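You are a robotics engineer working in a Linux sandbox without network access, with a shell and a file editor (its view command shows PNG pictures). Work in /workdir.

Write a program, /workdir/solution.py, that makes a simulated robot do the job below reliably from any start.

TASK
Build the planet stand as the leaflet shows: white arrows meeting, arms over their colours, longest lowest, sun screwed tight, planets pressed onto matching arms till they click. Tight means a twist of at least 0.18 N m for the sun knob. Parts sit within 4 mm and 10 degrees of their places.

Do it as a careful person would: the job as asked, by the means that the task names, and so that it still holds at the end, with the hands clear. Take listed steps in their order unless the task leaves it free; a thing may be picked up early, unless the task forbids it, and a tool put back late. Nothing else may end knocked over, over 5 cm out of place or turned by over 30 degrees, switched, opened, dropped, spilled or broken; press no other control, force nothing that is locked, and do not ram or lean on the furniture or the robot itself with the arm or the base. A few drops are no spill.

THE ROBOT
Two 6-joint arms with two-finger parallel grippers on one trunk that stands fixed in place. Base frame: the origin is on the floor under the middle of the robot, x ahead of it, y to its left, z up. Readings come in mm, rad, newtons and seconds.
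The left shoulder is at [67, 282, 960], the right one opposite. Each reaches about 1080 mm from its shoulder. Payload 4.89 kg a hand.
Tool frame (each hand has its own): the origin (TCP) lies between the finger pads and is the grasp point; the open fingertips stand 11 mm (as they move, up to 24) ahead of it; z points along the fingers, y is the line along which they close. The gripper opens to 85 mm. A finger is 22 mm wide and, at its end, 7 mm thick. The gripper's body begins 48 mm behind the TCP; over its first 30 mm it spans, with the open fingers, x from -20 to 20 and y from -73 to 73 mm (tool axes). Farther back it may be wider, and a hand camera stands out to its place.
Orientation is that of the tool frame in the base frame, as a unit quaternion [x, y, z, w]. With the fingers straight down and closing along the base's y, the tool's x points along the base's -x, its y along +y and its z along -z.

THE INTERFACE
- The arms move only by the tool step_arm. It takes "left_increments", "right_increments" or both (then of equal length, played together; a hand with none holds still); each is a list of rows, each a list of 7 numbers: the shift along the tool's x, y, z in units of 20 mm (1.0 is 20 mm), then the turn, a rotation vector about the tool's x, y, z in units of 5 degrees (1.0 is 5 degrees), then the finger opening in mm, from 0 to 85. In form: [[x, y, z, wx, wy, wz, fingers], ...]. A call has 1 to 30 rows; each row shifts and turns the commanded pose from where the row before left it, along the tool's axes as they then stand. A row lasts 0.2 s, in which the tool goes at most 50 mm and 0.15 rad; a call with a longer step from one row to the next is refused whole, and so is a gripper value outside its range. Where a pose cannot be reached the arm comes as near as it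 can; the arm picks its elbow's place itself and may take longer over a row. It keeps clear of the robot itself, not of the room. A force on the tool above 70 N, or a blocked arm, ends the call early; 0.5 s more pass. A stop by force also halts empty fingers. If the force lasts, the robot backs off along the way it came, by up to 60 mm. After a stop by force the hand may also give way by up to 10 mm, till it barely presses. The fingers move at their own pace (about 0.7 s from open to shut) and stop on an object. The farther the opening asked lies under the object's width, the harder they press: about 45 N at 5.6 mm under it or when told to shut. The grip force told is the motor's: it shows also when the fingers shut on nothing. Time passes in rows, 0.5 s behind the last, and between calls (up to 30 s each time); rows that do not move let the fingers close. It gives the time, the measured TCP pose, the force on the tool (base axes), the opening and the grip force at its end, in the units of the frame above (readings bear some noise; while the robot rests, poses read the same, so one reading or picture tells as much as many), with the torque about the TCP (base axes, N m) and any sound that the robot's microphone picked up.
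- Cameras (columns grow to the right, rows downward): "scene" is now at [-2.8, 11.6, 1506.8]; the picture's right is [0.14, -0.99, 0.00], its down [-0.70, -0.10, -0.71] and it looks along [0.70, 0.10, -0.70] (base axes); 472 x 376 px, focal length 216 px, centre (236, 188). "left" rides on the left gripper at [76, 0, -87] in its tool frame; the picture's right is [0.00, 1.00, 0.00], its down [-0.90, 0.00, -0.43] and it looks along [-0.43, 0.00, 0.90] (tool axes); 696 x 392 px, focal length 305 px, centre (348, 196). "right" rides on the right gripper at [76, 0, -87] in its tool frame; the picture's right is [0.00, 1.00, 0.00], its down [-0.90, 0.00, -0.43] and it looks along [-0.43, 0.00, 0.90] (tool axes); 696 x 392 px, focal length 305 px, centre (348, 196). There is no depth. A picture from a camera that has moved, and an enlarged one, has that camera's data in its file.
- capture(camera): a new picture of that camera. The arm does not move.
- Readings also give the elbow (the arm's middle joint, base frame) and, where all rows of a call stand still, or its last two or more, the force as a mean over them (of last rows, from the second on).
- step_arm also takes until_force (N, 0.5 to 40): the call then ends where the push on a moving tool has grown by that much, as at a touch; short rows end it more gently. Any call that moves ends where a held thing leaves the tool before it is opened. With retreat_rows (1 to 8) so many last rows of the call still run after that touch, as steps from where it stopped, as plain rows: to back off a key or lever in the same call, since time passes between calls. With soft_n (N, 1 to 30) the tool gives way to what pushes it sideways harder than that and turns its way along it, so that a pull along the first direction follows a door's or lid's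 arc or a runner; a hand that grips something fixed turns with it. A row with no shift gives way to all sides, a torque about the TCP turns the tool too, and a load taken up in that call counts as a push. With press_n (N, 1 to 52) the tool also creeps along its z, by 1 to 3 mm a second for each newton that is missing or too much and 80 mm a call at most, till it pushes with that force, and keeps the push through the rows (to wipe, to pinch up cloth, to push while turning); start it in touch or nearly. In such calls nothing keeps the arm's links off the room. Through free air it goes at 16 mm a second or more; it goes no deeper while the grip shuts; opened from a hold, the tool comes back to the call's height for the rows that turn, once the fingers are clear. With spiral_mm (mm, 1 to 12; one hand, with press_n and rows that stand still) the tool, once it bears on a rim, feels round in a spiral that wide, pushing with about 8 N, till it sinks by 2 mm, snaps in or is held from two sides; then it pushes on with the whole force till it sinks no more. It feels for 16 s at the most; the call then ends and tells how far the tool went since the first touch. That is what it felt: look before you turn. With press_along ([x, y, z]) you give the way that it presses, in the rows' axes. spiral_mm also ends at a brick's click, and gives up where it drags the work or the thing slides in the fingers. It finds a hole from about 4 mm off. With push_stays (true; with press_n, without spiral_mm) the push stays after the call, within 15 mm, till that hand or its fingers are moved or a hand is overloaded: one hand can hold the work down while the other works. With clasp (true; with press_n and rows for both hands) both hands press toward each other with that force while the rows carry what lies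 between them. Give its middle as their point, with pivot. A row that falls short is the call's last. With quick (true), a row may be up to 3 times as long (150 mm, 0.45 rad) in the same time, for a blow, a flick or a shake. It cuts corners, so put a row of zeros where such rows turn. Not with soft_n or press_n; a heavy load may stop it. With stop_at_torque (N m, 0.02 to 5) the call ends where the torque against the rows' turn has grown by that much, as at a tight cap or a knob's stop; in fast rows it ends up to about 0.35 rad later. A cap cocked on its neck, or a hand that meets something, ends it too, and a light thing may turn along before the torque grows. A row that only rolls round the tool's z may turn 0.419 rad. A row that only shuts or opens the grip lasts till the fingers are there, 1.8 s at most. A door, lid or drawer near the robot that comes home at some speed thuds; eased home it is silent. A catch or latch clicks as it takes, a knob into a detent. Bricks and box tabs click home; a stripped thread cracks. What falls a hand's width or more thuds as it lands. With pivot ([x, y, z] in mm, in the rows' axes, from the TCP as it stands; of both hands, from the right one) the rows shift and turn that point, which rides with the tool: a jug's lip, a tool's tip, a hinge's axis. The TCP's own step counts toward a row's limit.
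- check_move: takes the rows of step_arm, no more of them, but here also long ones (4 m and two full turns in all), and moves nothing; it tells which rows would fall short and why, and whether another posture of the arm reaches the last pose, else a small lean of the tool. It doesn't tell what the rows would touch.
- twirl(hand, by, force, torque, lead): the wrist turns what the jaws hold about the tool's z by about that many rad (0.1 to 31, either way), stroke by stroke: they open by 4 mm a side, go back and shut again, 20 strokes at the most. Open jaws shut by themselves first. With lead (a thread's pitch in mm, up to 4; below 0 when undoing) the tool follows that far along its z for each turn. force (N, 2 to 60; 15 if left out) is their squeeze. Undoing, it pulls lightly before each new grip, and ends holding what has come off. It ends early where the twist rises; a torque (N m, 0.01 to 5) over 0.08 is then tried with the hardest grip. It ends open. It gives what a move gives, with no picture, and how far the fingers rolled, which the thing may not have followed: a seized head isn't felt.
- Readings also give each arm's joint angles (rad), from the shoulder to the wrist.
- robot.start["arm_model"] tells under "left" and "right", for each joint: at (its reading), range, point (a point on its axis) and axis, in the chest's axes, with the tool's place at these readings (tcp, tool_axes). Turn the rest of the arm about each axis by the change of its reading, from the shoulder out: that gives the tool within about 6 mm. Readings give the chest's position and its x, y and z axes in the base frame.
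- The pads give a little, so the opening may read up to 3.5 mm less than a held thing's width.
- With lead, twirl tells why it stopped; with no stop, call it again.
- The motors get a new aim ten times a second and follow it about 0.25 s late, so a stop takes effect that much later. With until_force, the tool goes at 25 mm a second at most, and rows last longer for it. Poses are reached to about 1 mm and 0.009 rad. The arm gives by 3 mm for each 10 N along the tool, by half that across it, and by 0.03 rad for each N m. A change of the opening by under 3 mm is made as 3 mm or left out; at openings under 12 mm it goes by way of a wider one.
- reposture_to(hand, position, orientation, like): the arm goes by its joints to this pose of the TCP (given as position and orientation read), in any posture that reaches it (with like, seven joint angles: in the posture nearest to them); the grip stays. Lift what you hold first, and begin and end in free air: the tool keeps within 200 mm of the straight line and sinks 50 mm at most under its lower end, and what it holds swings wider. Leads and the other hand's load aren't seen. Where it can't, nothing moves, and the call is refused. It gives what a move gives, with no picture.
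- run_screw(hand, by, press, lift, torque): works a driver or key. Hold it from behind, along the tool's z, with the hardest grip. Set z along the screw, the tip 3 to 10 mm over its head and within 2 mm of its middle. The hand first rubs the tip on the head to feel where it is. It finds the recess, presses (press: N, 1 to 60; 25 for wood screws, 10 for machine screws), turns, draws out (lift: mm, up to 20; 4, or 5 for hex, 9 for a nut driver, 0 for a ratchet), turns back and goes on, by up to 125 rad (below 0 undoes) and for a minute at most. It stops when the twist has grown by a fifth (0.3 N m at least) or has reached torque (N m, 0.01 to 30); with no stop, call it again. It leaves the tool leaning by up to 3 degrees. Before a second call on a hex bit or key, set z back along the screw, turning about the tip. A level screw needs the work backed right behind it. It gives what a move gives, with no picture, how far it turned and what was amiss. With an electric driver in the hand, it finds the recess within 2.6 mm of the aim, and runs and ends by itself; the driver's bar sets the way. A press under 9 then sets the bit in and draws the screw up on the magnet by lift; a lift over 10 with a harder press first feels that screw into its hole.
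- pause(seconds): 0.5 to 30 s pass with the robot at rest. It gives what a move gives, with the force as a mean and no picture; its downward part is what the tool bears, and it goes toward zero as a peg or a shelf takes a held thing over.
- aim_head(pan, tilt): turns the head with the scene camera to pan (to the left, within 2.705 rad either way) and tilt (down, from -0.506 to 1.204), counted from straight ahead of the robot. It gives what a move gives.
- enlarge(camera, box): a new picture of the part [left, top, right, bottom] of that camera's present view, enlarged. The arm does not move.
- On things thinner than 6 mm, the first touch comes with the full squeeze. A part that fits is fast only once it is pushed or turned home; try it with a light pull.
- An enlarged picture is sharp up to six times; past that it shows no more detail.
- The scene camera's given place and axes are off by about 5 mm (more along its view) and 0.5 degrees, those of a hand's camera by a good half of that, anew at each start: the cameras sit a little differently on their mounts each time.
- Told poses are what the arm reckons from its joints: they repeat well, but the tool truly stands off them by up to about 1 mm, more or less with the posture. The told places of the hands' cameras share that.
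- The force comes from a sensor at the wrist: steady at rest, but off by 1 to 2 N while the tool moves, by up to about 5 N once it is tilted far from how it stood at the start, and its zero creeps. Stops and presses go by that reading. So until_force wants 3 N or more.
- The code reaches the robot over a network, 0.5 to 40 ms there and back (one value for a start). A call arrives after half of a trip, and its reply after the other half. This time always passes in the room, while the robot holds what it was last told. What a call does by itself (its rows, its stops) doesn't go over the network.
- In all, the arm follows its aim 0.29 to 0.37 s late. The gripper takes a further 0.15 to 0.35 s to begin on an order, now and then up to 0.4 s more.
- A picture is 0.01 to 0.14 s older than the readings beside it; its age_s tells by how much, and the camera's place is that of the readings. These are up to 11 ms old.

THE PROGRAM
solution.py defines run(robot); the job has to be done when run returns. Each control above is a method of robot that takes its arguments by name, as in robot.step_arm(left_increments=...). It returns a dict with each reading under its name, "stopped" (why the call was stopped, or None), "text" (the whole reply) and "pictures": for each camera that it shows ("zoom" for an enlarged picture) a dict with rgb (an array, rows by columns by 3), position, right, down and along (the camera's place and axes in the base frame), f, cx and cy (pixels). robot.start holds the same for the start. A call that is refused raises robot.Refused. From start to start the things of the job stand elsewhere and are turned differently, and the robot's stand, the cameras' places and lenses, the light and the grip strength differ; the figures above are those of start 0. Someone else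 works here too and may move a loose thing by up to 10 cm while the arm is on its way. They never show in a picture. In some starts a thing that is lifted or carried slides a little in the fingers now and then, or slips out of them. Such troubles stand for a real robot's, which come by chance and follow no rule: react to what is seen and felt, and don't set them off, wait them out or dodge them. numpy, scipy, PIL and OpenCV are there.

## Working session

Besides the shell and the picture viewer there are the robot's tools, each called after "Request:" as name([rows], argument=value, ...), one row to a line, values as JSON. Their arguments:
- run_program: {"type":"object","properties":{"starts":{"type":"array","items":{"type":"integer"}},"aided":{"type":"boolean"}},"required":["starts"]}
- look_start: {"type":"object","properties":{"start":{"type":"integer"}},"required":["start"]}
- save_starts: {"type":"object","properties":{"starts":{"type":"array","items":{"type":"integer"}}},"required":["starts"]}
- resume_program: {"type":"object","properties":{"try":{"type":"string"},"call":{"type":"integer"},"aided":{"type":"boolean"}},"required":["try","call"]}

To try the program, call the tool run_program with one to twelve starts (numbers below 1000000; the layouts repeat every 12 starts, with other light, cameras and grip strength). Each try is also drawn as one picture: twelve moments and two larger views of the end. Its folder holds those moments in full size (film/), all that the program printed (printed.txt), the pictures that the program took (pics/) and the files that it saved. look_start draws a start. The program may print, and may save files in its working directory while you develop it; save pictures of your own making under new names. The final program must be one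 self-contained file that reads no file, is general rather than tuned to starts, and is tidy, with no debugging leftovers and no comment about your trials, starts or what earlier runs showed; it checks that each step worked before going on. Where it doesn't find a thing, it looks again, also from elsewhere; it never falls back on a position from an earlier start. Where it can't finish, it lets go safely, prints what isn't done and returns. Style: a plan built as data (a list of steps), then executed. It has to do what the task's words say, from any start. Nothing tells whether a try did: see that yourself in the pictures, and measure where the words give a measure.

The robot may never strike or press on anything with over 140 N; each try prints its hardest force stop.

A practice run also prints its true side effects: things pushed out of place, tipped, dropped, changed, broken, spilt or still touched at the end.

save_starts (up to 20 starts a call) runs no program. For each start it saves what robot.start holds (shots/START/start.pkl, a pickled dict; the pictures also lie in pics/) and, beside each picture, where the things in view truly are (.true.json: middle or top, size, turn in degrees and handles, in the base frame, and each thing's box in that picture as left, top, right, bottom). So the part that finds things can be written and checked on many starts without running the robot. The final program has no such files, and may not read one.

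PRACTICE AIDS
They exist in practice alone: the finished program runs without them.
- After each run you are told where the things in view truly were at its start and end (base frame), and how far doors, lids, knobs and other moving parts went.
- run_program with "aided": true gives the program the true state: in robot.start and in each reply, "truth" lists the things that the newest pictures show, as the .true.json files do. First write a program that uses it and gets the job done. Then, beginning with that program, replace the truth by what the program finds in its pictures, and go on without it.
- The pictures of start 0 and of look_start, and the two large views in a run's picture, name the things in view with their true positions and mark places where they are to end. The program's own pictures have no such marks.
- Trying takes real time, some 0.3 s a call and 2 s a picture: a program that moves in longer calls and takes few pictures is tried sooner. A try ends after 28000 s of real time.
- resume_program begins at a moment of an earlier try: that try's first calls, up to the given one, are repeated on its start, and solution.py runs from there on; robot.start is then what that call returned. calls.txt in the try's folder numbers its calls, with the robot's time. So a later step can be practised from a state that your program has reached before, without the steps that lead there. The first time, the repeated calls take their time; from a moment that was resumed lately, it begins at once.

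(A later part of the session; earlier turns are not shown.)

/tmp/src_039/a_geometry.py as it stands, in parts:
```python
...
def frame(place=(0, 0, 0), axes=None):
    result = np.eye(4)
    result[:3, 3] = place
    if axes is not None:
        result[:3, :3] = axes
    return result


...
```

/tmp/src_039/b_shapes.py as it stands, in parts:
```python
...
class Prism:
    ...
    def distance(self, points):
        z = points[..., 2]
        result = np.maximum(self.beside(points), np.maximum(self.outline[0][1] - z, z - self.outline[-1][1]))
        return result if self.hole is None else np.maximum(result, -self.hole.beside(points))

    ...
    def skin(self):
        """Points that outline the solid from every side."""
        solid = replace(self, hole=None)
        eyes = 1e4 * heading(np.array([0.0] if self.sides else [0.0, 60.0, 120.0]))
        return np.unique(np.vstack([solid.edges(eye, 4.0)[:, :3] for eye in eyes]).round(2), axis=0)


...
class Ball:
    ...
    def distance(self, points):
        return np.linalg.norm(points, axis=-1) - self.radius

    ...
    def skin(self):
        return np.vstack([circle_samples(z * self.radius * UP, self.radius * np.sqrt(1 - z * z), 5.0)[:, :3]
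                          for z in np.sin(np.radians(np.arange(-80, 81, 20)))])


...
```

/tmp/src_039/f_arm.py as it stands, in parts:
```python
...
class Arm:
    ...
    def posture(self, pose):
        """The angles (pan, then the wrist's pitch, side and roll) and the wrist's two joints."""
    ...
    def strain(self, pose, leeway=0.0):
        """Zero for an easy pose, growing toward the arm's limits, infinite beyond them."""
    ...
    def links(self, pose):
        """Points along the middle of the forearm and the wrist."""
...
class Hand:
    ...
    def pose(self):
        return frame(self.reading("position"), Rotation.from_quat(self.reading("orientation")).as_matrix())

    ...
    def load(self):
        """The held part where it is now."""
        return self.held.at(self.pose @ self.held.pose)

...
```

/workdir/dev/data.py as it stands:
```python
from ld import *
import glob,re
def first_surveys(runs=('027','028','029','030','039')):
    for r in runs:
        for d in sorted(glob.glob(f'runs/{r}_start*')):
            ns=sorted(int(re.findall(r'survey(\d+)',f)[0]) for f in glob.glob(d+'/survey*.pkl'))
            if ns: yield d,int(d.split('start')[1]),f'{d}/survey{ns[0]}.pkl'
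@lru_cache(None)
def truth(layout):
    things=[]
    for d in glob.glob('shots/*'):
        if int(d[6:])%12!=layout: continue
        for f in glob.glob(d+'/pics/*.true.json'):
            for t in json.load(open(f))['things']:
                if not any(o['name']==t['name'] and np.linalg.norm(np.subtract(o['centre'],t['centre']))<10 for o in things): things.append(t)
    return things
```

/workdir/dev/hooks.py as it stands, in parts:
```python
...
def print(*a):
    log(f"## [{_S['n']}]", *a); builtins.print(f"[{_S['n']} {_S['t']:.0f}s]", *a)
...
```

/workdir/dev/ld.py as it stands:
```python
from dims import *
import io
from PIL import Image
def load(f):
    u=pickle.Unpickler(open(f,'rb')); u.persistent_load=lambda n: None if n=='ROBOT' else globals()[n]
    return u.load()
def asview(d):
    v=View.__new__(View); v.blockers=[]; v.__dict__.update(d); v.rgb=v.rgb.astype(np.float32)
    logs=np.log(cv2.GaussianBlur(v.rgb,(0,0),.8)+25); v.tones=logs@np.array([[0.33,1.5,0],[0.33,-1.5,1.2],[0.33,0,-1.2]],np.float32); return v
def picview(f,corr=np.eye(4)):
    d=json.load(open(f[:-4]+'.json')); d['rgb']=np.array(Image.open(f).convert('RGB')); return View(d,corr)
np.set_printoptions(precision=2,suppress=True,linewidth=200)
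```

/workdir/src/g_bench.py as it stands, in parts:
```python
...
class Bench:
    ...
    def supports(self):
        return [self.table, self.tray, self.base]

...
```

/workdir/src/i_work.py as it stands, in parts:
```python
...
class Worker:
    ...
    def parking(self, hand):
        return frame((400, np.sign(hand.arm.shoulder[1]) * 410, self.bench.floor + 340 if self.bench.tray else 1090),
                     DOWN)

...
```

```bash
cd /workdir && grep -E "^(580|585|604|607) " runs/039_start68/log.txt; grep -E "^(580|585) " runs/039_start68/ft.txt; sed -n '578,582p' runs/039_start68/calls.txt | cut -c1-300; ls runs/039_start68/film; grep -l "leant on\|was blocked" runs/*/log.txt; cat > /tmp/t5.py <<'EOF'
import sys; sys.path.insert(0,'dev')
from data import *
w,n,parts=load('runs/039_start68/state8.pkl')
F=np.loadtxt('runs/039_start68/ft.txt')
for call in (555,564,575):
    r=F[(F[:,0]==call)&(F[:,2]==1)][0]; pose=frame(r[3:6],Rotation.from_quat(r[6:10]).as_matrix())
    h=w.hands[1]; print(call,h.arm.posture(pose), pose[:3,2]); print(h.arm.links(pose)[[0,3,6,9,13,17]], h.arm.strain(pose))
print([(b.name,b.place, b.skin[0]) for b in w.bench.room], w.bench.table.solids, w.hands[0].arm.links(w.parking(w.hands[0]))[[0,9,13,17]])
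EOF
python3 /tmp/t5.py
```

```text
580 969s r shift<slide_to n=6 {'until_force': 6} 899.8 124.0 907.1 F 1.3 2.2 -1.0 T -0.11 -0.15 -0.2 w 24.9 21.9 stopped in row 5 (right hand): the arm was blocked (forearm on somethi {'the right forearm leant on something, up to 79 N': '', 'hardest press of base, trunk or arm so far': '78 N', 'stops so far': 1}
585 974s r shift<slide_to n=9 {'until_force': 6} 898.8 124.1 896.2 F 0.2 2.2 -0.8 T -0.06 -0.16 -0.12 w 24.9 22.0 stopped in row 5 (right hand): FORCE {'the right forearm leant on something, up to 14 N': '', 'hardest press of base, trunk or arm so far': '78 N', 'stops so far': 1}
604 992s r slide_to<slide_to n=1  900.3 124.3 915.0 F 1.9 2.2 -1.2 T -0.07 -0.22 -0.16 w 24.9 21.8  {'the right forearm leant on something, up to 73 N': '', 'hardest press of base, trunk or arm so far': '110 N', 'stops so far': 4}
607 996s r rest<feel<ease<slide_to n=3  902.4 123.7 913.2 F 1.5 2.3 -0.7 T -0.13 -0.13 -0.19 w 24.9 21.6  {'hardest press of base, trunk or arm so far': '110 N', 'stops so far': 4}
580 969.1 0 399.8 408.6 1089.5 -0.003 1.0 0.0 -0.004 -0.9 -0.1 0.0 -0.02 -0.12 -0.05 85.3
580 969.1 1 899.8 124.0 907.1 -0.258 0.683 0.232 0.643 1.3 2.2 -1.0 -0.11 -0.15 -0.2 24.9
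585 974.1 0 399.8 408.7 1089.5 -0.003 1.0 0.0 -0.004 -0.9 -0.3 0.2 0.03 -0.13 -0.03 85.3
585 974.1 1 898.8 124.1 896.2 -0.256 0.687 0.235 0.638 0.2 2.2 -0.8 -0.06 -0.16 -0.12 24.9
578 965.7 s enlarge
579 966.9 s step_arm
580 969.1 s step_arm
581 970.4 s step_arm
582 971.3 s step_arm
00_0s.png
01_44s.png
02_72s.png
03_116s.png
04_171s.png
05_227s.png
06_332s.png
07_417s.png
08_586s.png
09_814s.png
10_902s.png
11_1039s.png
runs/009_start3/log.txt
runs/009_start5/log.txt
runs/039_start68/log.txt
555 (array([ 22.18, -68.72,  17.01,   6.76]), array([659.48, -30.75, 938.3 ]), array([ 693.1 ,  -17.04, 1031.51])) [ 0.71  0.61 -0.35]
[[ 408.93 -277.79 1156.9 ]
 [ 509.33 -236.85 1084.04]
 [ 609.74 -195.91 1011.17]
 [ 710.14 -154.97  938.3 ]
 [ 659.48  -30.75  938.3 ]
 [ 693.1   -17.04 1031.51]] 0.004692706488914888
564 (array([ 20.81, -68.75,  18.48,   6.9 ]), array([694.64, -35.34, 907.37]), array([ 728.52,  -22.46, 1000.6 ])) [ 0.71  0.61 -0.34]
[[ 430.67 -279.19 1113.41]
 [ 534.55 -239.7  1044.73]
 [ 638.42 -200.22  976.05]
 [ 742.3  -160.74  907.37]
 [ 694.64  -35.34  907.37]
 [ 728.52  -22.46 1000.6 ]] 0.006533063248873759
575 (array([ 20.49, -81.87,  19.78,   2.89]), array([701.98, -36.95, 826.3 ]), array([715.23, -31.99, 925.32])) [ 0.75  0.64 -0.13]
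[[ 448.84 -274.76 1052.04]
 [ 548.87 -237.38  976.79]
 [ 648.91 -199.99  901.55]
 [ 748.94 -162.61  826.3 ]
 [ 701.98  -36.95  826.3 ]
 [ 715.23  -31.99  925.32]] inf
[('leaflet', array([1092.34,  115.9 ,  739.89]), array([   0., -222.,    2.])), ('wall', array([0., 0., 0.]), array([  0. , 743.9,   0. ]))] [Prism(colour='wood', outline=[(900.0, np.float64(539.8851335511165)), (900.0, np.float64(739.8851335511165))], sides=4, at=(np.float64(1089.9207348600876), np.float64(0.0)), longer=np.float64(-389.9207348600876), hole=None)] [[-106.58  354.23 1345.28]
 [ 257.84  497.94 1330.93]
 [ 306.98  373.32 1330.93]
 [ 400.    410.   1330.93]]
```

```bash
cd /workdir && grep -c "slide_to<slide_to" runs/0{27,29,30,39}_*/log.txt | grep -v ":0" | tr '\n' ' '; for f in $(grep -l "slide_to<slide_to" runs/0{29,30,39}_*/log.txt | grep -v start68); do echo $f; grep -B5 -A2 "slide_to<slide_to" $f | grep -v "feel<ease\|shift<ease" | cut -c1-175 | head -14; done | head -120
```

```text
runs/027_start0/log.txt:8 runs/027_start1/log.txt:10 runs/027_start10/log.txt:8 runs/027_start2/log.txt:7 runs/027_start3/log.txt:1 runs/027_start5/log.txt:3 runs/027_start6/log.txt:9 runs/027_start7/log.txt:2 runs/027_start8/log.txt:5 runs/027_start9/log.txt:3 runs/029_start36/log.txt:2 runs/029_start37/log.txt:5 runs/029_start38/log.txt:2 runs/029_start39/log.txt:6 runs/029_start40/log.txt:13 runs/029_start41/log.txt:8 runs/029_start42/log.txt:2 runs/029_start43/log.txt:4 runs/029_start45/log.txt:2 runs/029_start46/log.txt:3 runs/029_start47/log.txt:2 runs/030_start48/log.txt:1 runs/030_start49/log.txt:9 runs/030_start50/log.txt:6 runs/030_start51/log.txt:2 runs/030_start52/log.txt:3 runs/030_start53/log.txt:4 runs/030_start54/log.txt:1 runs/030_start55/log.txt:5 runs/030_start56/log.txt:6 runs/030_start57/log.txt:2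 runs/030_start58/log.txt:10 runs/030_start59/log.txt:4 runs/039_start60/log.txt:5 runs/039_start61/log.txt:2 runs/039_start62/log.txt:10 runs/039_start64/log.txt:8 runs/039_start65/log.txt:12 runs/039_start66/log.txt:9 runs/039_start67/log.txt:3 runs/039_start68/log.txt:15 runs/039_start69/log.txt:3 runs/039_start70/log.txt:8 runs/029_start36/log.txt
202 276s r rest<feel<slide_on n=3  858.3 84.1 927.9 F -0.7 2.0 -1.3 T -0.22 -0.14 -0.11 w 24.9 30.6  
203 278s r shift<slide_to n=14 {'until_force': 6} 857.4 84.7 900.6 F -3.9 0.5 -1.1 T -0.12 -0.05 -0.05 w 24.9 30.9 stopped in row 7 (right hand): FORCE 
   fit65 check_hold spacer q=0.92 at [861.32  83.98 878.97] d [ 0.67 -0.26 -1.14] rot [ 0.    0.32 -0.  ] tilt 0.7 yaw 29.8
207 281s r slide_to<slide_to n=1  857.0 84.1 901.4 F -1.8 2.0 -0.9 T -0.18 -0.07 -0.08 w 24.9 30.3  
208 284s r shift<slide_to n=9 {'until_force': 6} 857.3 84.8 863.0 F -1.2 1.8 -0.4 T -0.15 -0.07 -0.06 w 24.9 30.6 stopped in row 9 (right hand): FORCE 
   slid spacer [-1.16  0.31  1.8 ]
--
   fit88 check_hold grey arm q=0.78 at [861.13  83.55 886.69] d [ 0.61 -0.53 -1.13] rot [-0.11 -0.14 -0.17] tilt 0.2 yaw -90.0
   fit89 check_hold grey arm q=0.80 at [861.37  84.34 886.01] d [ 0.86  0.27 -1.8 ] rot [-0.07 -0.09  0.13] tilt 0.3 yaw -89.7
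   fit90 check_hold grey arm q=0.80 at [861.38  84.38 885.99] d [ 0.87  0.3  -1.83] rot [-0.06 -0.08  0.14] tilt 0.3 yaw -89.7
292 385s r slide_to<slide_to n=1  860.0 82.0 908.5 F -4.7 3.0 -2.3 T -0.31 -0.01 -0.09 w 27.9 30.6  
293 386s r shift<slide_to n=4 {'until_force': 6} 859.8 82.1 893.0 F -1.1 3.4 -0.7 T -0.3 0.0 -0.05 w 27.9 31.1 stopped in row 4 (right hand): FORCE 
   slid grey arm [-0.54 -0.35  1.4 ]
runs/029_start37/log.txt
50 60s l shift<slide_to n=27 {'until_force': 6} 854.8 39.3 813.3 F -0.2 -1.3 1.0 T 0.34 0.04 0.1 w 36.0 39.1 stopped in row 27 (left hand): FORCE 
   fit27 check_hold dial q=0.71 at [860.04  34.46 789.8 ] d [ 0.61 -0.14 -0.25] rot [0.09 0.08 0.29] tilt 0.2 yaw 90.0
   fit28 check_hold dial q=0.84 at [859.91  34.5  788.64] d [ 0.49 -0.1  -1.41] rot [1.19 0.09 0.53] tilt 1.2 yaw 90.3
55 63s l slide_to<slide_to n=1  855.2 40.0 813.5 F -0.2 -2.2 1.2 T 0.35 0.03 0.13 w 36.0 38.6  
56 64s l shift<slide_to n=3 {'until_force': 6} 854.9 39.6 802.5 F -0.7 -1.0 2.1 T 0.26 -0.03 0.11 w 36.0 38.3  
   slid dial [-0.48  0.01 -2.95]
--
   fit37 check_hold blue arm q=0.81 at [859.84  34.29 831.81] d [-0.17  0.4  -0.38] rot [-0.07 -0.01 -0.16] tilt 0.4 yaw 90.1
   fit38 check_hold blue arm q=0.87 at [859.8   34.11 831.41] d [-0.21  0.22 -0.78] rot [-2.71  0.57 -0.17] tilt 3.1 yaw 90.1
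   fit39 check_hold blue arm q=0.86 at [859.79  34.1  831.41] d [-0.22  0.22 -0.78] rot [-2.72  0.73 -0.18] tilt 3.1 yaw 90.1
89 113s r slide_to<slide_to n=1  860.1 25.0 852.1 F 0.8 0.3 0.9 T -0.26 0.11 0.07 w 27.6 38.6  
90 116s r shift<slide_to n=10 {'until_force': 6} 859.9 24.8 812.5 F 0.5 0.2 2.0 T -0.17 0.04 0.03 w 27.6 39.0 stopped in row 10 (right hand): FORCE 
   slid blue arm [ 0.55 -0.6   2.88]
--
runs/029_start38/log.txt
128 180s r rest<feel<slide_on n=3  853.0 -14.0 926.1 F 0.7 1.1 0.9 T -0.08 0.29 -0.08 w 28.2 35.8  
129 182s r shift<slide_to n=20 {'until_force': 6} 853.3 -13.6 907.9 F 0.8 0.8 0.2 T -0.06 0.24 -0.07 w 28.2 35.3 stopped in row 6 (right hand): FORCE 
   fit46 check_hold orange arm q=0.83 at [860.8  -16.81 887.38] d [ 0.35 -0.8  -0.67] rot [ 0.15  0.32 -0.01] tilt 0.4 yaw -30.2
134 185s r slide_to<slide_to n=1  853.1 -13.3 907.3 F 0.9 0.9 0.3 T -0.02 0.33 -0.05 w 28.2 36.0  
135 189s r shift<slide_to n=17 {'until_force': 6} 852.9 -13.5 831.8 F 1.7 1.5 1.6 T -0.02 0.28 -0.03 w 28.2 35.8 stopped in row 17 (right hand): FORCE 
   slid orange arm [-0.37 -0.08  2.49]
--
368 493s r rest<feel<slide_on n=3  858.6 -16.1 927.2 F 1.0 0.4 0.7 T -0.05 0.21 0.01 w 25.0 35.6  
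369 495s r shift<slide_to n=6 {'until_force': 6} 858.1 -15.6 908.3 F 0.5 0.6 0.4 T -0.1 0.13 0.0 w 25.0 35.9 stopped in row 6 (right hand): FORCE 
   fit138 check_hold spacer q=0.93 at [861.74 -16.38 887.52] d [ 0.36 -0.51 -0.79] rot [-0.05  0.05 -0.  ] tilt 0.1 yaw 150.0
373 498s r slide_to<slide_to n=1  858.7 -15.5 909.7 F 0.5 0.4 1.3 T -0.06 0.28 -0.01 w 25.0 35.5  
374 499s r shift<slide_to n=3 {'until_force': 6} 858.2 -15.4 902.7 F 1.4 0.4 1.8 T -0.05 0.28 -0.01 w 25.0 35.6 stopped in row 3 (right hand): FORCE 
   slid spacer [-0.3   0.6   1.07]
runs/029_start39/log.txt
157 231s r shift<slide_to n=20 {'until_force': 6} 854.2 35.5 898.9 F -3.0 0.2 -3.3 T -0.01 -0.03 0.03 w 28.0 21.9 stopped in row 8 (right hand): FORCE 
   fit75 check_hold orange arm q=0.76 at [861.29  33.88 877.83] d [ 0.82 -0.36 -0.82] rot [ 0.02 -0.07  0.37] tilt 0.4 yaw -29.4
   fit76 check_hold orange arm q=0.85 at [860.99  33.9  877.11] d [ 0.52 -0.34 -1.54] rot [1.   4.67 0.28] tilt 4.8 yaw -29.6
162 234s r slide_to<slide_to n=1  852.6 35.9 898.6 F -1.6 1.0 -1.6 T 0.11 0.0 0.1 w 28.0 21.4  
163 238s r shift<slide_to n=15 {'until_force': 6} 852.6 35.6 832.1 F -0.3 0.8 0.0 T 0.03 -0.03 0.07 w 28.0 22.2 stopped in row 15 (right hand): FORCE 
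   slid orange arm [-0.75  0.38  1.16]
--
185 265s r rest<feel<slide_on n=3  858.9 28.3 926.5 F 0.4 0.8 -1.9 T -0.02 0.02 0.04 w 24.8 21.5  
186 267s r shift<slide_to n=18 {'until_force': 6} 857.9 28.3 908.2 F 0.5 0.7 -2.6 T 0.06 0.02 0.03 w 24.8 21.1 stopped in row 6 (right hand): FORCE 
   fit83 check_hold spacer q=0.91 at [861.34  33.45 886.4 ] d [ 0.71 -0.14 -1.02] rot [-0.1   0.07  0.  ] tilt 0.2 yaw 15.1
190 270s r slide_to<slide_to n=1  858.0 28.0 908.5 F -0.2 1.2 -1.7 T 0.1 -0.04 -0.01 w 24.8 22.1  
191 274s r shift<slide_to n=15 {'until_force': 6} 857.9 28.2 842.3 F -0.8 0.9 -0.3 T 0.0 0.05 0.03 w 24.8 21.9 stopped in row 15 (right hand): FORCE 
   slid spacer [-0.78 -0.03  1.46]
--
runs/029_start40/log.txt
   fit36 check_hold blue arm q=0.79 at [862.32  84.15 888.81] d [ 0.76 -0.77 -1.03] rot [-0.98 -0.01 -0.  ] tilt 1.0 yaw 90.2
   fit37 check_hold blue arm q=0.79 at [862.75  85.27 888.34] d [ 1.19  0.35 -1.5 ] rot [-1.14  0.64  0.09] tilt 1.4 yaw 90.3
   fit38 check_hold blue arm q=0.79 at [862.79  85.33 888.32] d [ 1.23  0.41 -1.52] rot [-1.14  0.63  0.1 ] tilt 1.4 yaw 90.4
80 101s r slide_to<slide_to n=1  857.2 77.4 909.7 F 2.6 0.8 -0.4 T -0.17 0.39 0.18 w 27.6 35.6  
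81 102s r shift<slide_to n=21 {'until_force': 6} 856.9 76.6 908.2 F 1.4 0.6 -0.6 T -0.18 0.39 0.17 w 27.6 35.0 stopped in row 3 (right hand): FORCE 
   fit39 check_hold blue arm q=0.57 at [861.64  82.96 888.11] d [ 0.34 -0.8  -0.63] rot [-0.02  0.04 -0.14] tilt 0.2 yaw 90.1
   fit40 check_hold blue arm q=0.77 at [862.43  84.69 887.15] d [ 1.14  0.93 -1.59] rot [-1.54  1.42  0.09] tilt 1.9 yaw 90.3
   fit41 check_hold blue arm q=0.77 at [862.47  84.76 887.13] d [ 1.18  1.   -1.62] rot [-1.54  1.43  0.1 ] tilt 1.9 yaw 90.3
86 106s r slide_to<slide_to n=1  856.4 76.3 908.2 F 0.9 0.4 -0.5 T -0.18 0.4 0.16 w 27.6 35.3  
87 107s r shift<slide_to n=21 {'until_force': 6} 855.9 75.9 906.6 F 1.2 0.0 0.1 T -0.2 0.42 0.17 w 27.6 35.5 stopped in row 3 (right hand): FORCE 
   fit42 check_hold blue arm q=0.75 at [861.44  83.98 886.01] d [ 0.23 -0.67 -1.21] rot [-0.8  -0.   -0.02] tilt 0.8 yaw 90.3
   fit43 check_hold blue arm q=0.76 at [861.73  84.72 885.73] d [ 0.51  0.08 -1.49] rot [-0.96  0.47  0.05] tilt 1.2 yaw 90.3
   fit44 check_hold blue arm q=0.76 at [861.74  84.75 885.73] d [ 0.53  0.11 -1.49] rot [-0.96  0.47  0.06] tilt 1.2 yaw 90.3
92 111s r slide_to<slide_to n=1  856.2 75.5 907.0 F 2.2 0.8 -0.4 T -0.16 0.37 0.17 w 27.6 35.8  
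runs/029_start41/log.txt
77 104s r shift<slide_to n=24 {'until_force': 6} 859.1 27.7 836.0 F -1.2 -3.2 -1.4 T -0.04 -0.11 -0.03 w 27.9 28.9 stopped in row 21 (right hand): FORCE 
   fit35 check_hold blue arm q=0.77 at [860.17  35.59 815.69] d [-0.29  0.75 -0.24] rot [-0.02  0.01  0.32] tilt 0.1 yaw 90.0
   fit36 check_hold blue arm q=0.88 at [860.12  35.42 814.64] d [-0.34  0.58 -1.29] rot [-3.75  1.33  0.46] tilt 3.9 yaw 90.2
82 107s r slide_to<slide_to n=1  858.8 26.7 835.4 F -1.5 -2.7 -2.2 T 0.05 -0.12 -0.02 w 27.9 29.3  
83 109s r shift<slide_to n=6 {'until_force': 6} 858.8 26.7 812.1 F -0.9 -0.6 0.0 T -0.08 -0.13 -0.05 w 27.9 28.9 stopped in row 6 (right hand): FORCE 
   slid blue arm [ 0.14 -0.46  1.17]
--
   fit73 check_hold red arm q=0.78 at [860.89  36.63 887.43] d [-0.38  0.46 -0.52] rot [-0.18  0.34  0.01] tilt 0.4 yaw -150.9
   fit74 check_hold red arm q=0.84 at [861.47  36.95 886.88] d [ 0.2   0.79 -1.07] rot [-0.66  1.23  0.04] tilt 1.4 yaw -150.8
   fit75 check_hold red arm q=0.85 at [861.47  36.96 886.88] d [ 0.2   0.79 -1.07] rot [-0.66  1.23  0.04] tilt 1.4 yaw -150.8
209 298s r slide_to<slide_to n=1  855.3 32.8 909.3 F -0.4 -1.0 -0.6 T 0.04 -0.11 0.03 w 27.6 29.0  
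210 299s r shift<slide_to n=13 {'until_force': 6} 855.0 32.0 907.1 F -1.5 -2.2 -2.4 T -0.09 -0.03 0.0 w 27.6 28.8 stopped in row 3 (right hand): FORCE 
   fit76 check_hold red arm q=0.77 at [860.42  35.8  886.64] d [-0.03  0.2  -0.87] rot [-0.12  0.29 -0.17] tilt 0.3 yaw -150.6
   fit77 check_hold red arm q=0.84 at [861.1   36.2  886.03] d [ 0.65  0.6  -1.47] rot [-0.52  1.15 -0.14] tilt 1.3 yaw -150.6
runs/029_start42/log.txt
77 102s r rest<feel<slide_on n=3  857.8 77.3 926.1 F 0.5 -0.1 -0.7 T -0.02 0.13 0.07 w 27.6 42.7  
78 104s r shift<slide_to n=24 {'until_force': 6} 859.0 76.8 907.5 F 1.3 -1.2 -1.7 T 0.17 0.02 0.01 w 27.6 42.8 stopped in row 7 (right hand): FORCE 
   fit34 check_hold blue arm q=0.85 at [858.24  85.23 886.05] d [-0.78  0.43 -0.64] rot [-0.14  0.02  0.08] tilt 0.3 yaw 90.4
83 108s r slide_to<slide_to n=1  859.1 76.8 907.2 F 0.9 -0.9 -1.0 T 0.1 0.1 0.06 w 27.6 42.8  
84 113s r shift<slide_to n=21 {'until_force': 6} 859.0 77.0 812.0 F 0.0 -1.1 1.8 T 0.07 0.02 0.02 w 27.6 42.9 stopped in row 21 (right hand): FORCE 
   slid blue arm [ 0.19 -0.15  2.25]
--
   fit108 check_hold grey arm q=0.78 at [858.56  84.88 885.06] d [-0.69  0.31 -1.06] rot [-0.05  0.23 -0.01] tilt 0.2 yaw -89.9
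   fit109 check_hold grey arm q=0.79 at [858.83  85.55 884.52] d [-0.42  0.97 -1.6 ] rot [0.01 0.21 0.25] tilt 0.2 yaw -89.7
   fit110 check_hold grey arm q=0.79 at [858.84  85.57 884.5 ] d [-0.41  1.   -1.61] rot [0.02 0.21 0.26] tilt 0.2 yaw -89.7
320 459s r slide_to<slide_to n=1  858.5 81.8 907.5 F -2.1 -4.6 -0.8 T 0.11 -0.11 -0.07 w 27.9 42.5  
321 460s r shift<slide_to n=4 {'until_force': 6} 858.0 81.9 892.5 F -0.9 -0.7 0.9 T -0.02 -0.1 -0.05 w 27.9 43.2 stopped in row 4 (right hand): FORCE 
   slid grey arm [-0.2  -1.31  1.4 ]
runs/029_start43/log.txt
48 52s l rest<feel<slide_on n=3  853.8 134.2 934.1 F -0.3 0.3 -4.0 T 0.04 -0.15 -0.07 w 36.0 44.5  
49 55s l shift<slide_to n=27 {'until_force': 6} 854.1 133.6 871.8 F -0.6 0.5 -4.5 T -0.02 -0.15 -0.11 w 36.0 44.1 stopped in row 15 (left hand): FORCE 
   fit26 check_hold dial q=0.85 at [860.03 134.81 848.24] d [ 0.07  0.21 -0.18] rot [ 0.18  0.33 -0.12] tilt 0.7 yaw 89.6
54 58s l slide_to<slide_to n=1  853.8 133.7 871.9 F -0.1 0.0 -4.5 T 0.09 -0.18 -0.04 w 36.0 43.6  
55 62s l shift<slide_to n=15 {'until_force': 6} 853.8 133.9 803.2 F -1.0 -0.1 -3.4 T 0.01 -0.09 -0.07 w 36.0 44.0 stopped in row 15 (left hand): FORCE 
   slid dial [ 0.1   0.05 -1.33]
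--
106 141s r rest<feel<slide_on n=3  853.2 131.6 928.7 F 2.8 0.8 -2.1 T -0.04 0.21 0.09 w 24.8 43.2  
107 143s r shift<slide_to n=22 {'until_force': 6} 853.7 131.7 910.2 F 3.7 0.9 -0.2 T 0.01 0.16 0.06 w 24.8 43.6 stopped in row 7 (right hand): FORCE 
   fit41 check_hold spacer q=0.91 at [860.14 134.31 887.21] d [ 0.37 -0.7  -0.97] rot [-0.11  0.08 -0.  ] tilt 0.2 yaw 30.0
111 146s r slide_to<slide_to n=1  854.1 131.8 909.8 F 3.3 0.9 -0.6 T -0.02 0.12 0.02 w 24.8 43.9  
112 147s r shift<slide_to n=19 {'until_force': 6} 854.4 131.2 909.2 F 6.0 0.9 -1.4 T 0.03 0.16 0.06 w 24.8 43.9 stopped in row 3 (right hand): FORCE 
   fit42 check_hold spacer q=0.89 at [860.23 134.1  887.03] d [ 0.2  -0.36 -0.94] rot [ 0.39 -0.87 -0.01] tilt 0.8 yaw 29.9
116 150s r slide_to<slide_to n=1  854.8 131.6 909.8 F 3.9 0.3 -1.6 T 0.11 0.11 0.1 w 24.8 43.7  
runs/029_start45/log.txt
   fit112 check_hold orange arm q=0.77 at [861.08 -14.89 888.09] d [ 0.4   0.06 -0.15] rot [0.03 0.22 0.08] tilt 0.2 yaw -29.7
   fit113 check_hold orange arm q=0.79 at [861.18 -14.9  886.87] d [ 0.49  0.05 -1.37] rot [ 0.07 -0.01 -0.02] tilt 0.1 yaw -29.8
```

```bash
cd /workdir && cat > /tmp/t6.py <<'EOF'
import sys; sys.path.insert(0,'dev')
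from data import *
for d in sorted(glob.glob('runs/0[23][790]_start*')):
    if not os.path.exists(d+'/state0.pkl') or not os.path.exists(d+'/ft.txt'): continue
    try: w,n,parts=load(d+'/state0.pkl')
    except Exception as e: print(d,e); continue
    F=np.loadtxt(d+'/ft.txt'); res=[]
    for r in F:
        if r[3]<450: continue
        pose=frame(r[3:6],Rotation.from_quat(r[6:10]).as_matrix()); L=w.hands[int(r[2])].arm.links(pose)
        res.append((min(b.distance(L).min() for b in w.bench.supports()), min(b.distance(L).min() for b in w.bench.room), r[0]))
    res=np.array(res); i=res[:,0].argmin(); j=res[:,1].argmin()
    print(d[5:],f'sup {res[i,0]:.0f}@{res[i,2]:.0f} room {res[j,1]:.0f}@{res[j,2]:.0f}',end=' | ')
EOF
sed -i '1i import os' /tmp/t6.py; python3 /tmp/t6.py; grep -h "leant on\|was blocked" runs/009_start[35]/log.txt | cut -c1-260 | head -5
```

```text
027_start0 sup 96@638 room 75@643 | 027_start1 sup 64@721 room 56@603 | 027_start10 sup 91@1064 room 65@1075 | 027_start11 sup 186@72 room 176@27 | 027_start2 sup 100@901 room 61@978 | 027_start3 sup 79@647 room 57@557 | 027_start4 sup 140@60 room 109@36 | 027_start5 sup 189@179 room 145@33 | 027_start6 sup 110@807 room 72@746 | 027_start7 sup 82@701 room 101@526 | 027_start8 sup 125@166 room 77@428 | 027_start9 sup 62@747 room 84@282 | 029_start36 sup 90@625 room 88@581 | 029_start37 sup 67@852 room 60@541 | 029_start38 sup 115@562 room 77@379 | 029_start39 sup 161@68 room 138@27 | 029_start40 sup 67@734 room 102@700 | 029_start41 sup 60@792 room 76@723 | 029_start42 sup 106@693 room 63@550 | 029_start43 sup 81@735 room 100@528 | 029_start44 sup 113@1119 room 74@533 | 029_start45 sup 101@788 room 72@652 | 029_start46 sup 105@650 room 77@556 | 029_start47 sup 78@633 room 56@571 | 030_start48 sup 149@291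 room 134@107 | 030_start49 sup 66@1009 room 64@889 | 030_start50 sup 168@110 room 76@452 | 030_start51 sup 158@69 room 103@614 | 030_start52 sup 149@80 room 146@143 | 030_start53 sup 105@877 room 77@744 | 030_start54 sup 110@764 room 56@652 | 030_start55 sup 150@35 room 118@390 | 030_start56 sup 72@578 room 66@628 | 030_start57 sup 64@905 room 71@715 | 030_start58 sup 143@635 room 116@36 | 030_start59 sup 74@947 room 75@731 | 039_start60 sup 116@913 room 74@611 | 039_start61 sup 62@756 room 61@607 | 039_start62 sup 91@870 room 69@711 | 039_start63 sup 63@727 room 52@708 | 039_start64 sup 145@108 room 82@792 | 039_start65 sup 62@964 room 79@666 | 039_start66 sup 120@941 room 73@624 | 039_start67 sup 111@693 room 81@821 | 039_start68 sup 63@604 room 155@37 | 039_start69 sup 60@1067 room 83@304 | 039_start70 sup 90@1522 room 75@1307 | 039_start71 sup 386@40 room 78@208 | go left [721.6 529.  960. ] err [ -3.8 -27.4   1.6] [-0.18  7.55 -0.37] F [0.1, -0.4, -0.6] w 85.2 stop stopped in row 5 (left hand): the arm was blocked (forearm on something outside); the commanded pose is now the measured one t 132.2 
go left [721.6 529.  862.7] err [ -3.6 -37.3  92. ] [ 0.04  6.98 -0.34] F [0.6, -0.4, -0.2] w 85.2 stop stopped in row 3 (left hand): the arm was blocked; the commanded pose is now the measured one t 134.0 
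go left [784.1 529.  874.5] err [-39.5 -28.6  52.2] [  0.34 -14.66  -0.97] F [0.2, 0.6, -0.5] w 85.2 stop stopped in row 4 (left hand): the arm was blocked (forearm on something outside); the commanded pose is now the measured one t 136.1 
go left [744.6 500.1 960. ] err [ -0.8  -0.7 -26.8] [0.   0.11 0.  ] F [0.0, 0.4, -0.3] w 85.2 stop stopped in row 1 (left hand): the arm was blocked; the commanded pose is now the measured one t 138.0 
go left [792.6 507.  960. ] err [  1.8 -21.9   0.7] [-0.17  1.45 -0.48] F [0.6, 0.0, -0.6] w 85.3 stop stopped in row 5 (left hand): the arm was blocked (forearm on something outside); the commanded pose is now the measured one t 128.2 
```

```bash
cd /workdir && cat > /tmp/t7.py <<'EOF'
import sys; sys.path.insert(0,'dev')
from data import *
for d,calls in (('039_start68',(579,585,589,594,604,605,606,607)),('039_start69',(1067,)),('029_start41',(792,)),('039_start61',(756,607)),('039_start65',(964,)),('027_start9',(747,)),('039_start63',(708,)),('029_start47',(571,)),('030_start54',(652,))):
    w,n,parts=load(f'runs/{d}/state0.pkl'); F=np.loadtxt(f'runs/{d}/ft.txt')
    for c in calls:
      for r in F[F[:,0]==c]:
        if r[3]<450: continue
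        pose=frame(r[3:6],Rotation.from_quat(r[6:10]).as_matrix()); arm=w.hands[int(r[2])].arm; L=arm.links(pose)
        D=np.array([b.distance(L) for b in w.bench.supports()+w.bench.room]); k=np.unravel_index(D.argmin(),D.shape)
        print(d,c,(w.bench.supports()+w.bench.room)[k[0]].name,k[1],L[k[1]],D.min(0).round().astype(int),arm.posture(pose)[0].round())
print(pickle.load(open('shots/0/start.pkl','rb'))['arm_model']['right'])
EOF
python3 /tmp/t7.py
```

```text
039_start68 579 tray 9 [ 752.6  -162.18  813.31] [289 264 239 214 189 164 139 114  89  64  64  64  64  64  64  98 131 163] [ 20. -85.  20.   2.]
039_start68 585 tray 9 [ 754.89 -161.72  814.71] [288 263 238 214 189 164 140 115  90  66  66  66  66  66  66  99 132 161] [ 20. -85.  20.   2.]
039_start68 589 tray 9 [ 756.69 -161.02  812.52] [284 259 235 210 186 161 137 113  88  64  64  64  64  64  64  97 130 161] [ 20. -86.  20.   1.]
039_start68 594 tray 9 [ 757.96 -161.95  813.54] [283 259 235 211 186 162 138 113  89  65  65  65  65  65  65  98 131 160] [ 20. -86.  20.   2.]
039_start68 604 tray 9 [ 764.87 -159.19  811.89] [273 250 226 203 180 156 133 110  86  63  63  63  63  63  63  96 130 161] [ 20. -91.  20.   0.]
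039_start68 605 tray 9 [ 764.98 -159.08  812.09] [273 250 226 203 180 156 133 110  87  63  63  63  63  63  63  97 130 161] [ 20. -91.  20.   0.]
039_start68 606 tray 9 [ 765.21 -160.63  813.44] [274 251 228 204 181 158 135 111  88  65  65  65  65  65  65  98 131 160] [ 20. -90.  21.   0.]
039_start68 607 tray 9 [ 765.22 -160.23  813.49] [274 251 228 204 181 158 135 111  88  65  65  65  65  65  65  98 131 160] [ 20. -90.  21.   0.]
039_start69 1067 tray 9 [626.4  245.99 808.59] [295 301 308 282 245 208 171 134  97  60  60  60  60  69  69  92 124 156] [-17. -72.  16. -10.]
029_start41 792 tray 9 [617.38 413.68 809.14] [233 233 233 233 234 215 176 138  99  60  60  60  60  60  60  92 123 155] [ -1. -71. -28. -10.]
039_start61 756 tray 9 [614.94 292.9  810.72] [314 319 323 290 252 214 176 138 100  62  62  62  64  71  71  94 126 157] [-13. -73.  12.   4.]
039_start61 607 wall 9 [ 696.35  588.01 1066.  ] [150 140 130 120 111 101  91  81  71  61  61 105 148 191 191 183 174 166] [ 15.  15.   5. -17.]
039_start65 964 tray 9 [615.57 293.22 811.05] [312 317 322 290 252 214 176 138 100  62  62  62  63  71  71  94 126 158] [-13. -72.  12. -11.]
027_start9 747 tray 9 [625.8  245.42 809.7 ] [295 302 308 284 247 210 173 136  99  62  62  62  62  71  71  94 126 158] [-17. -72.  16. -10.]
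039_start63 708 wall 9 [ 626.35  594.25 1075.4 ] [148 137 126 116 105  94  84  73  62  52  52  94 137 180 180 170 161 152] [17. 17. -8. 22.]
029_start47 571 wall 9 [ 727.06  686.85 1008.9 ] [187 173 158 143 129 114 100  85  71  56  56  97 139 180 180 169 157 145] [  22.  -17.    5. -160.]
030_start54 652 wall 9 [ 725.83  643.15 1044.83] [169 157 144 132 119 106  94  81  69  56  56  98 141 183 183 173 163 153] [ 19.  16.  -0. -38.]
{'at': [0.24522, 0.08936, 0.0, 1.64009, 1.72875, 1.5687, 0.24627], 'range': [[-2.96706, 2.96706], [-1.65806, 1.95477], [0.0, 0.0], [0.03491, 2.86234], [-1.15192, 4.76475], [-2.96706, 2.96706], [-3.05433, 3.05433]], 'point': [[60.0, -420.0, 0.0], [26.5, -286.1, 0.0], [26.5, -286.1, 0.0], [95.1, -404.0, 423.3], [470.6, -310.0, 361.4], [439.7, -186.8, 361.4], [536.6, -162.4, 261.3]], 'axis': [[0.0, 0.0, 1.0], [-0.2428, 0.9701, 0.0], [0.0, 0.0, 0.0], [-0.2428, 0.9701, 0.0], [0.2428, -0.9701, 0.0], [-0.9701, -0.2428, 0.0007], [-0.0012, 0.0018, -1.0]], 'slides': [False, False, False, False, False, False, False], 'tcp': [536.5, -162.1, 119.3], 'tool_axes': [[-1.0, 0.0011, 0.0012], [0.0011, 1.0, 0.0018], [-0.0012, 0.0018, -1.0]]}
```

```bash
cd /workdir && python3 - <<'EOF'
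import cv2,numpy as np,glob
d='runs/039_start70/'
fs=[d+'survey1159.jpg',d+'survey1161.jpg',d+'survey1165.jpg',*glob.glob(d+'fits/258*.jpg'),*glob.glob(d+'fits/259*.jpg'),*glob.glob(d+'fits/261*.jpg')]
ims=[cv2.resize(cv2.imread(f),(696,392)) for f in fs]
cv2.imwrite('/tmp/m.png',np.vstack([np.hstack(ims[i:i+2]) for i in (0,2,4)]))
EOF
```

```text
(no output)
```

View /tmp/m.png

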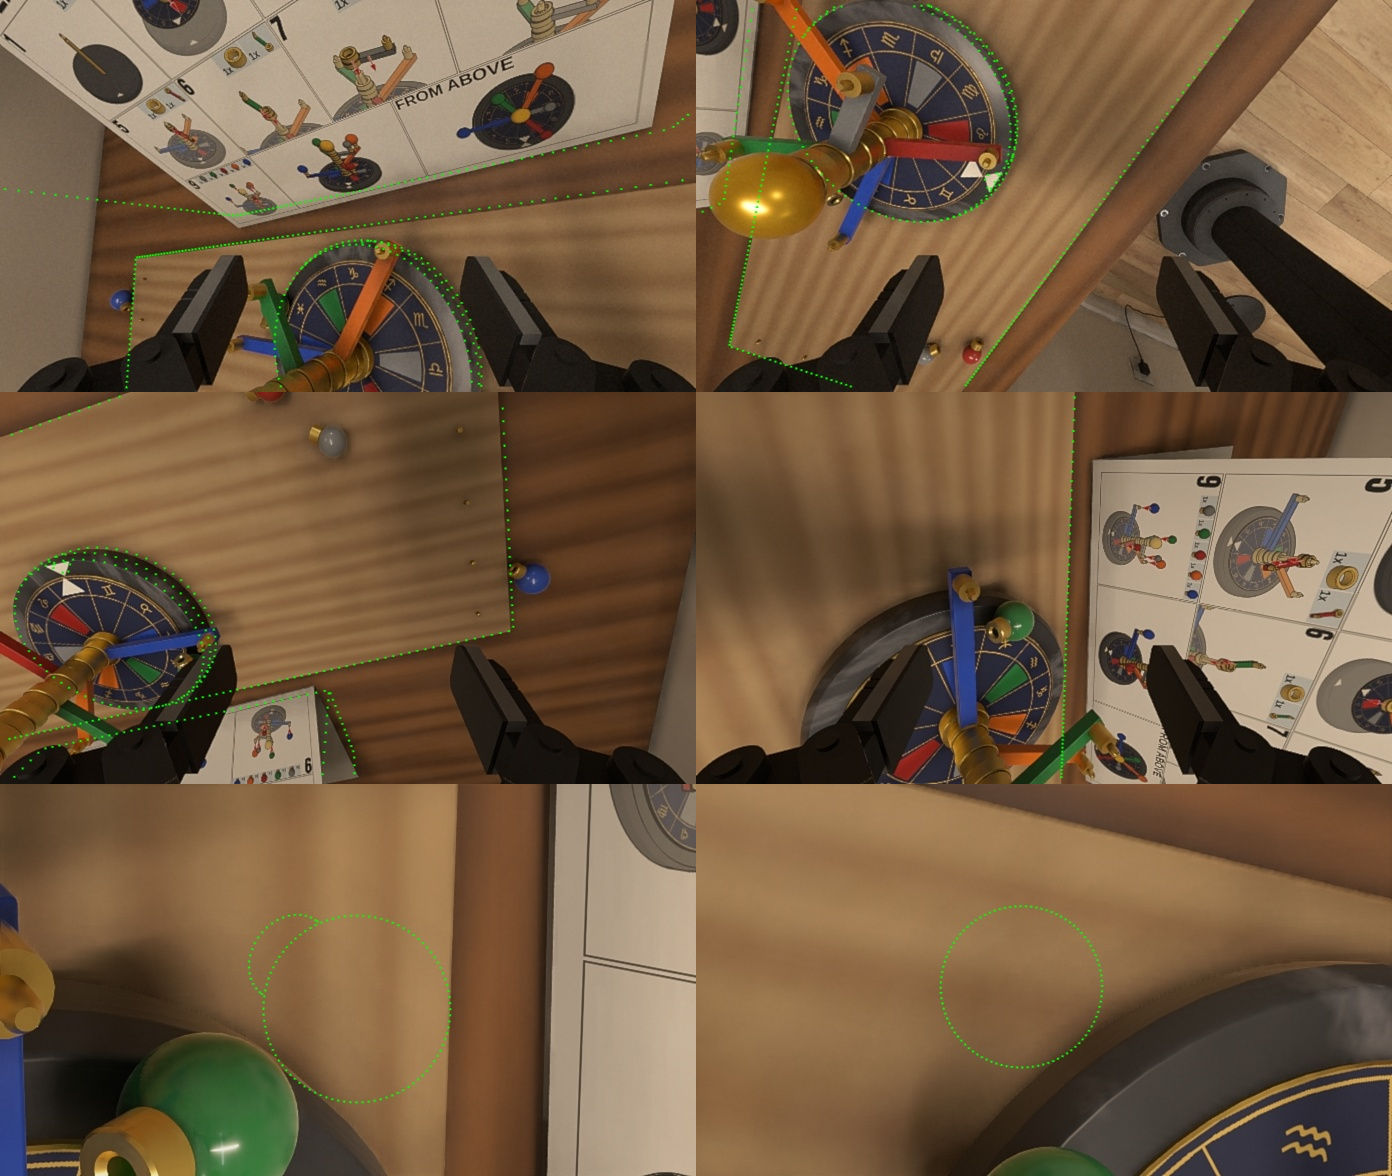

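```bash
cd /workdir && grep -E "measure_base base|==== step 1[1-3]|^##|stroke " runs/039_start70/log.txt | cut -c1-130 | awk '!/stroke 1[0-9][0-9]|stroke 2[0-9][0-9]/' | head -40; python3 - <<'EOF'
import numpy as np,glob
# largest force jumps per run
for d in sorted(glob.glob('/workdir/runs/039_*')):
    F=np.loadtxt(d+'/ft.txt'); m=np.linalg.norm(F[:,10:12],axis=1); i=np.argsort(-m)[:3]
    print(d[-7:],[(int(F[k,0]),round(m[k])) for k in i])
EOF
```

```text
   fit14 measure_base base q=0.82 at [911.8  -14.21 771.97] d [-0.3  -0.35  0.96] rot [ 0.   -0.    0.03] tilt 0.0 yaw 90.0
## [100] spacer: the spacer is no longer in the fingers
   fit35 measure_base base q=0.90 at [911.24 -14.22 771.64] d [-0.1  -0.63  0.91] rot [ 0.    0.   -0.94] tilt 0.0 yaw 90.1
## [182] spacer: the spacer is no longer in the fingers
   fit76 measure_base base q=0.90 at [911.38 -14.17 771.65] d [-0.06 -0.67  1.03] rot [0.   0.   0.06] tilt 0.0 yaw 90.1
## [326] spacer: the spacer is no longer in the fingers
   fit128 measure_base base q=0.85 at [912.25 -15.63 771.49] d [-0.3   0.2   0.73] rot [ 0.    0.   -0.08] tilt 0.0 yaw 89.9
==== step 11 sun call 425 time 651.6
## [439] sun: the sun is no longer in the fingers
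   fit163 measure_base base q=0.79 at [912.07 -14.61 771.94] d [-0.27 -0.28  0.76] rot [0.   0.   1.01] tilt 0.0 yaw 90.0
495 770s l go_round<stroke<stroke n=16  902.9 -19.9 930.4 F -0.8 -0.1 0.9 T -0.08 0.0 -0.02 w 49.9 0.1  
496 771s l settle<stroke n=1  903.0 -21.0 931.8 F -1.3 -0.1 1.1 T -0.07 -0.02 -0.05 w 49.9 0.0  
497 776s l rest<grip<stroke<stroke n=1  903.6 -20.6 932.1 F -2.7 1.9 2.0 T -0.05 0.02 -0.02 w 39.2 5.9  
498 780s l go_round<stroke<stroke n=16  909.9 -8.7 930.4 F 0.4 0.0 0.4 T -0.01 -0.02 -0.06 w 38.5 3.3  
499 782s l rest<feel<twist<stroke n=3  909.9 -8.7 930.4 F -0.2 -0.4 0.1 T -0.04 0.02 -0.13 w 38.5 3.2  
500 783s l rest<grip<stroke<stroke n=1  909.9 -8.7 930.4 F 0.5 0.1 0.1 T -0.02 0.02 -0.12 w 49.9 0.0  
501 784s l rest<feel<twist<stroke n=3  909.9 -8.7 930.4 F 0.3 0.0 0.2 T 0.0 0.0 -0.1 w 49.9 0.0  
502 788s l go_round<stroke<stroke n=16  903.0 -20.1 930.8 F -1.2 -0.2 1.4 T -0.09 0.01 -0.03 w 49.9 0.1  
503 794s l rest<grip<stroke<stroke n=1  903.1 -20.5 931.0 F 0.0 -2.4 1.5 T -0.11 -0.04 -0.04 w 38.5 4.4  
504 798s l go_round<stroke<stroke n=16  910.1 -7.8 930.7 F -0.7 0.4 0.0 T -0.08 -0.02 -0.09 w 38.5 5.0  
505 799s l rest<feel<twist<stroke n=3  910.1 -7.8 930.7 F -0.9 0.5 0.0 T -0.09 -0.01 -0.13 w 38.5 4.5  
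506 800s l rest<grip<stroke<stroke n=1  911.0 -8.0 930.7 F 0.4 0.4 -0.2 T -0.07 0.02 -0.11 w 49.9 0.2  
507 802s l rest<feel<twist<stroke n=3  911.0 -8.0 930.7 F 0.5 0.3 -0.2 T -0.05 0.03 -0.13 w 49.9 0.0  
508 806s l go_round<stroke<stroke n=16  902.2 -19.9 931.1 F -1.1 -0.1 1.5 T -0.11 0.02 -0.04 w 49.9 0.0  
509 806s l settle<stroke n=1  903.1 -20.8 929.8 F -1.2 0.1 1.6 T -0.13 0.03 -0.06 w 49.9 0.0  
510 812s l rest<grip<stroke<stroke n=1  903.0 -20.6 929.9 F -1.7 1.1 2.3 T -0.14 0.03 -0.06 w 38.5 4.3  
511 816s l go_round<stroke<stroke n=16  910.3 -8.6 930.1 F -3.2 -0.9 0.0 T 0.01 0.02 -0.05 w 38.5 4.3  
512 818s l rest<feel<twist<stroke n=3  910.3 -8.6 930.1 F -2.8 -0.8 0.0 T 0.0 0.03 -0.08 w 38.5 4.3  
513 819s l rest<grip<stroke<stroke n=1  911.0 -7.8 931.0 F 0.1 0.0 -0.1 T -0.03 -0.02 -0.08 w 49.9 0.1  
514 820s l rest<feel<twist<stroke n=3  911.1 -7.7 931.0 F 0.2 -0.1 -0.1 T -0.02 -0.01 -0.09 w 49.9 0.0  
515 824s l go_round<stroke<stroke n=16  902.6 -20.4 930.0 F -1.5 -0.2 0.9 T -0.05 -0.08 -0.05 w 49.9 0.1  
516 830s l rest<grip<stroke<stroke n=1  902.8 -20.7 929.9 F -0.9 -1.1 1.0 T -0.1 -0.07 -0.09 w 38.5 4.1  
517 834s l go_round<stroke<stroke n=16  910.0 -7.9 929.7 F 0.0 0.1 0.1 T 0.02 0.03 -0.07 w 38.5 3.6  
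518 835s l rest<feel<twist<stroke n=3  910.0 -7.9 929.7 F 0.1 -0.3 0.1 T -0.03 0.04 -0.12 w 38.5 3.9  
519 836s l rest<grip<stroke<stroke n=1  909.9 -8.0 929.7 F 0.4 0.0 0.1 T 0.0 0.02 -0.11 w 49.9 0.0  
520 838s l rest<feel<twist<stroke n=3  909.9 -8.0 929.7 F 0.3 0.0 0.4 T 0.03 0.0 -0.1 w 49.9 0.1  
521 842s l go_round<stroke<stroke n=16  903.3 -20.9 929.1 F -1.6 -0.1 1.1 T -0.08 -0.07 -0.05 w 49.9 0.2  
522 847s l rest<grip<stroke<stroke n=1  903.1 -20.8 929.4 F -2.0 0.2 1.6 T -0.12 -0.01 -0.05 w 38.5 4.1  
523 851s l go_round<stroke<stroke n=16  910.1 -8.3 929.6 F 0.2 -1.9 0.1 T -0.02 0.01 -0.12 w 38.5 3.9  
524 853s l rest<feel<twist<stroke n=3  910.1 -8.3 929.6 F -0.2 -2.4 0.1 T -0.02 0.02 -0.12 w 38.5 4.7  
start60 [(587, 6), (572, 6), (606, 6)]
start61 [(514, 8), (513, 8), (492, 7)]
start62 [(559, 8), (561, 7), (699, 7)]
start63 [(549, 7), (432, 6), (431, 6)]
start64 [(102, 8), (101, 7), (96, 7)]
start65 [(541, 8), (246, 7), (736, 6)]
start66 [(502, 7), (503, 7), (103, 7)]
start67 [(438, 6), (751, 6), (439, 6)]
start68 [(595, 8), (155, 4), (592, 4)]
start69 [(445, 8), (400, 7), (439, 7)]
start70 [(485, 7), (1568, 6), (1567, 6)]
start71 [(399, 1), (247, 1), (330, 1)]
```

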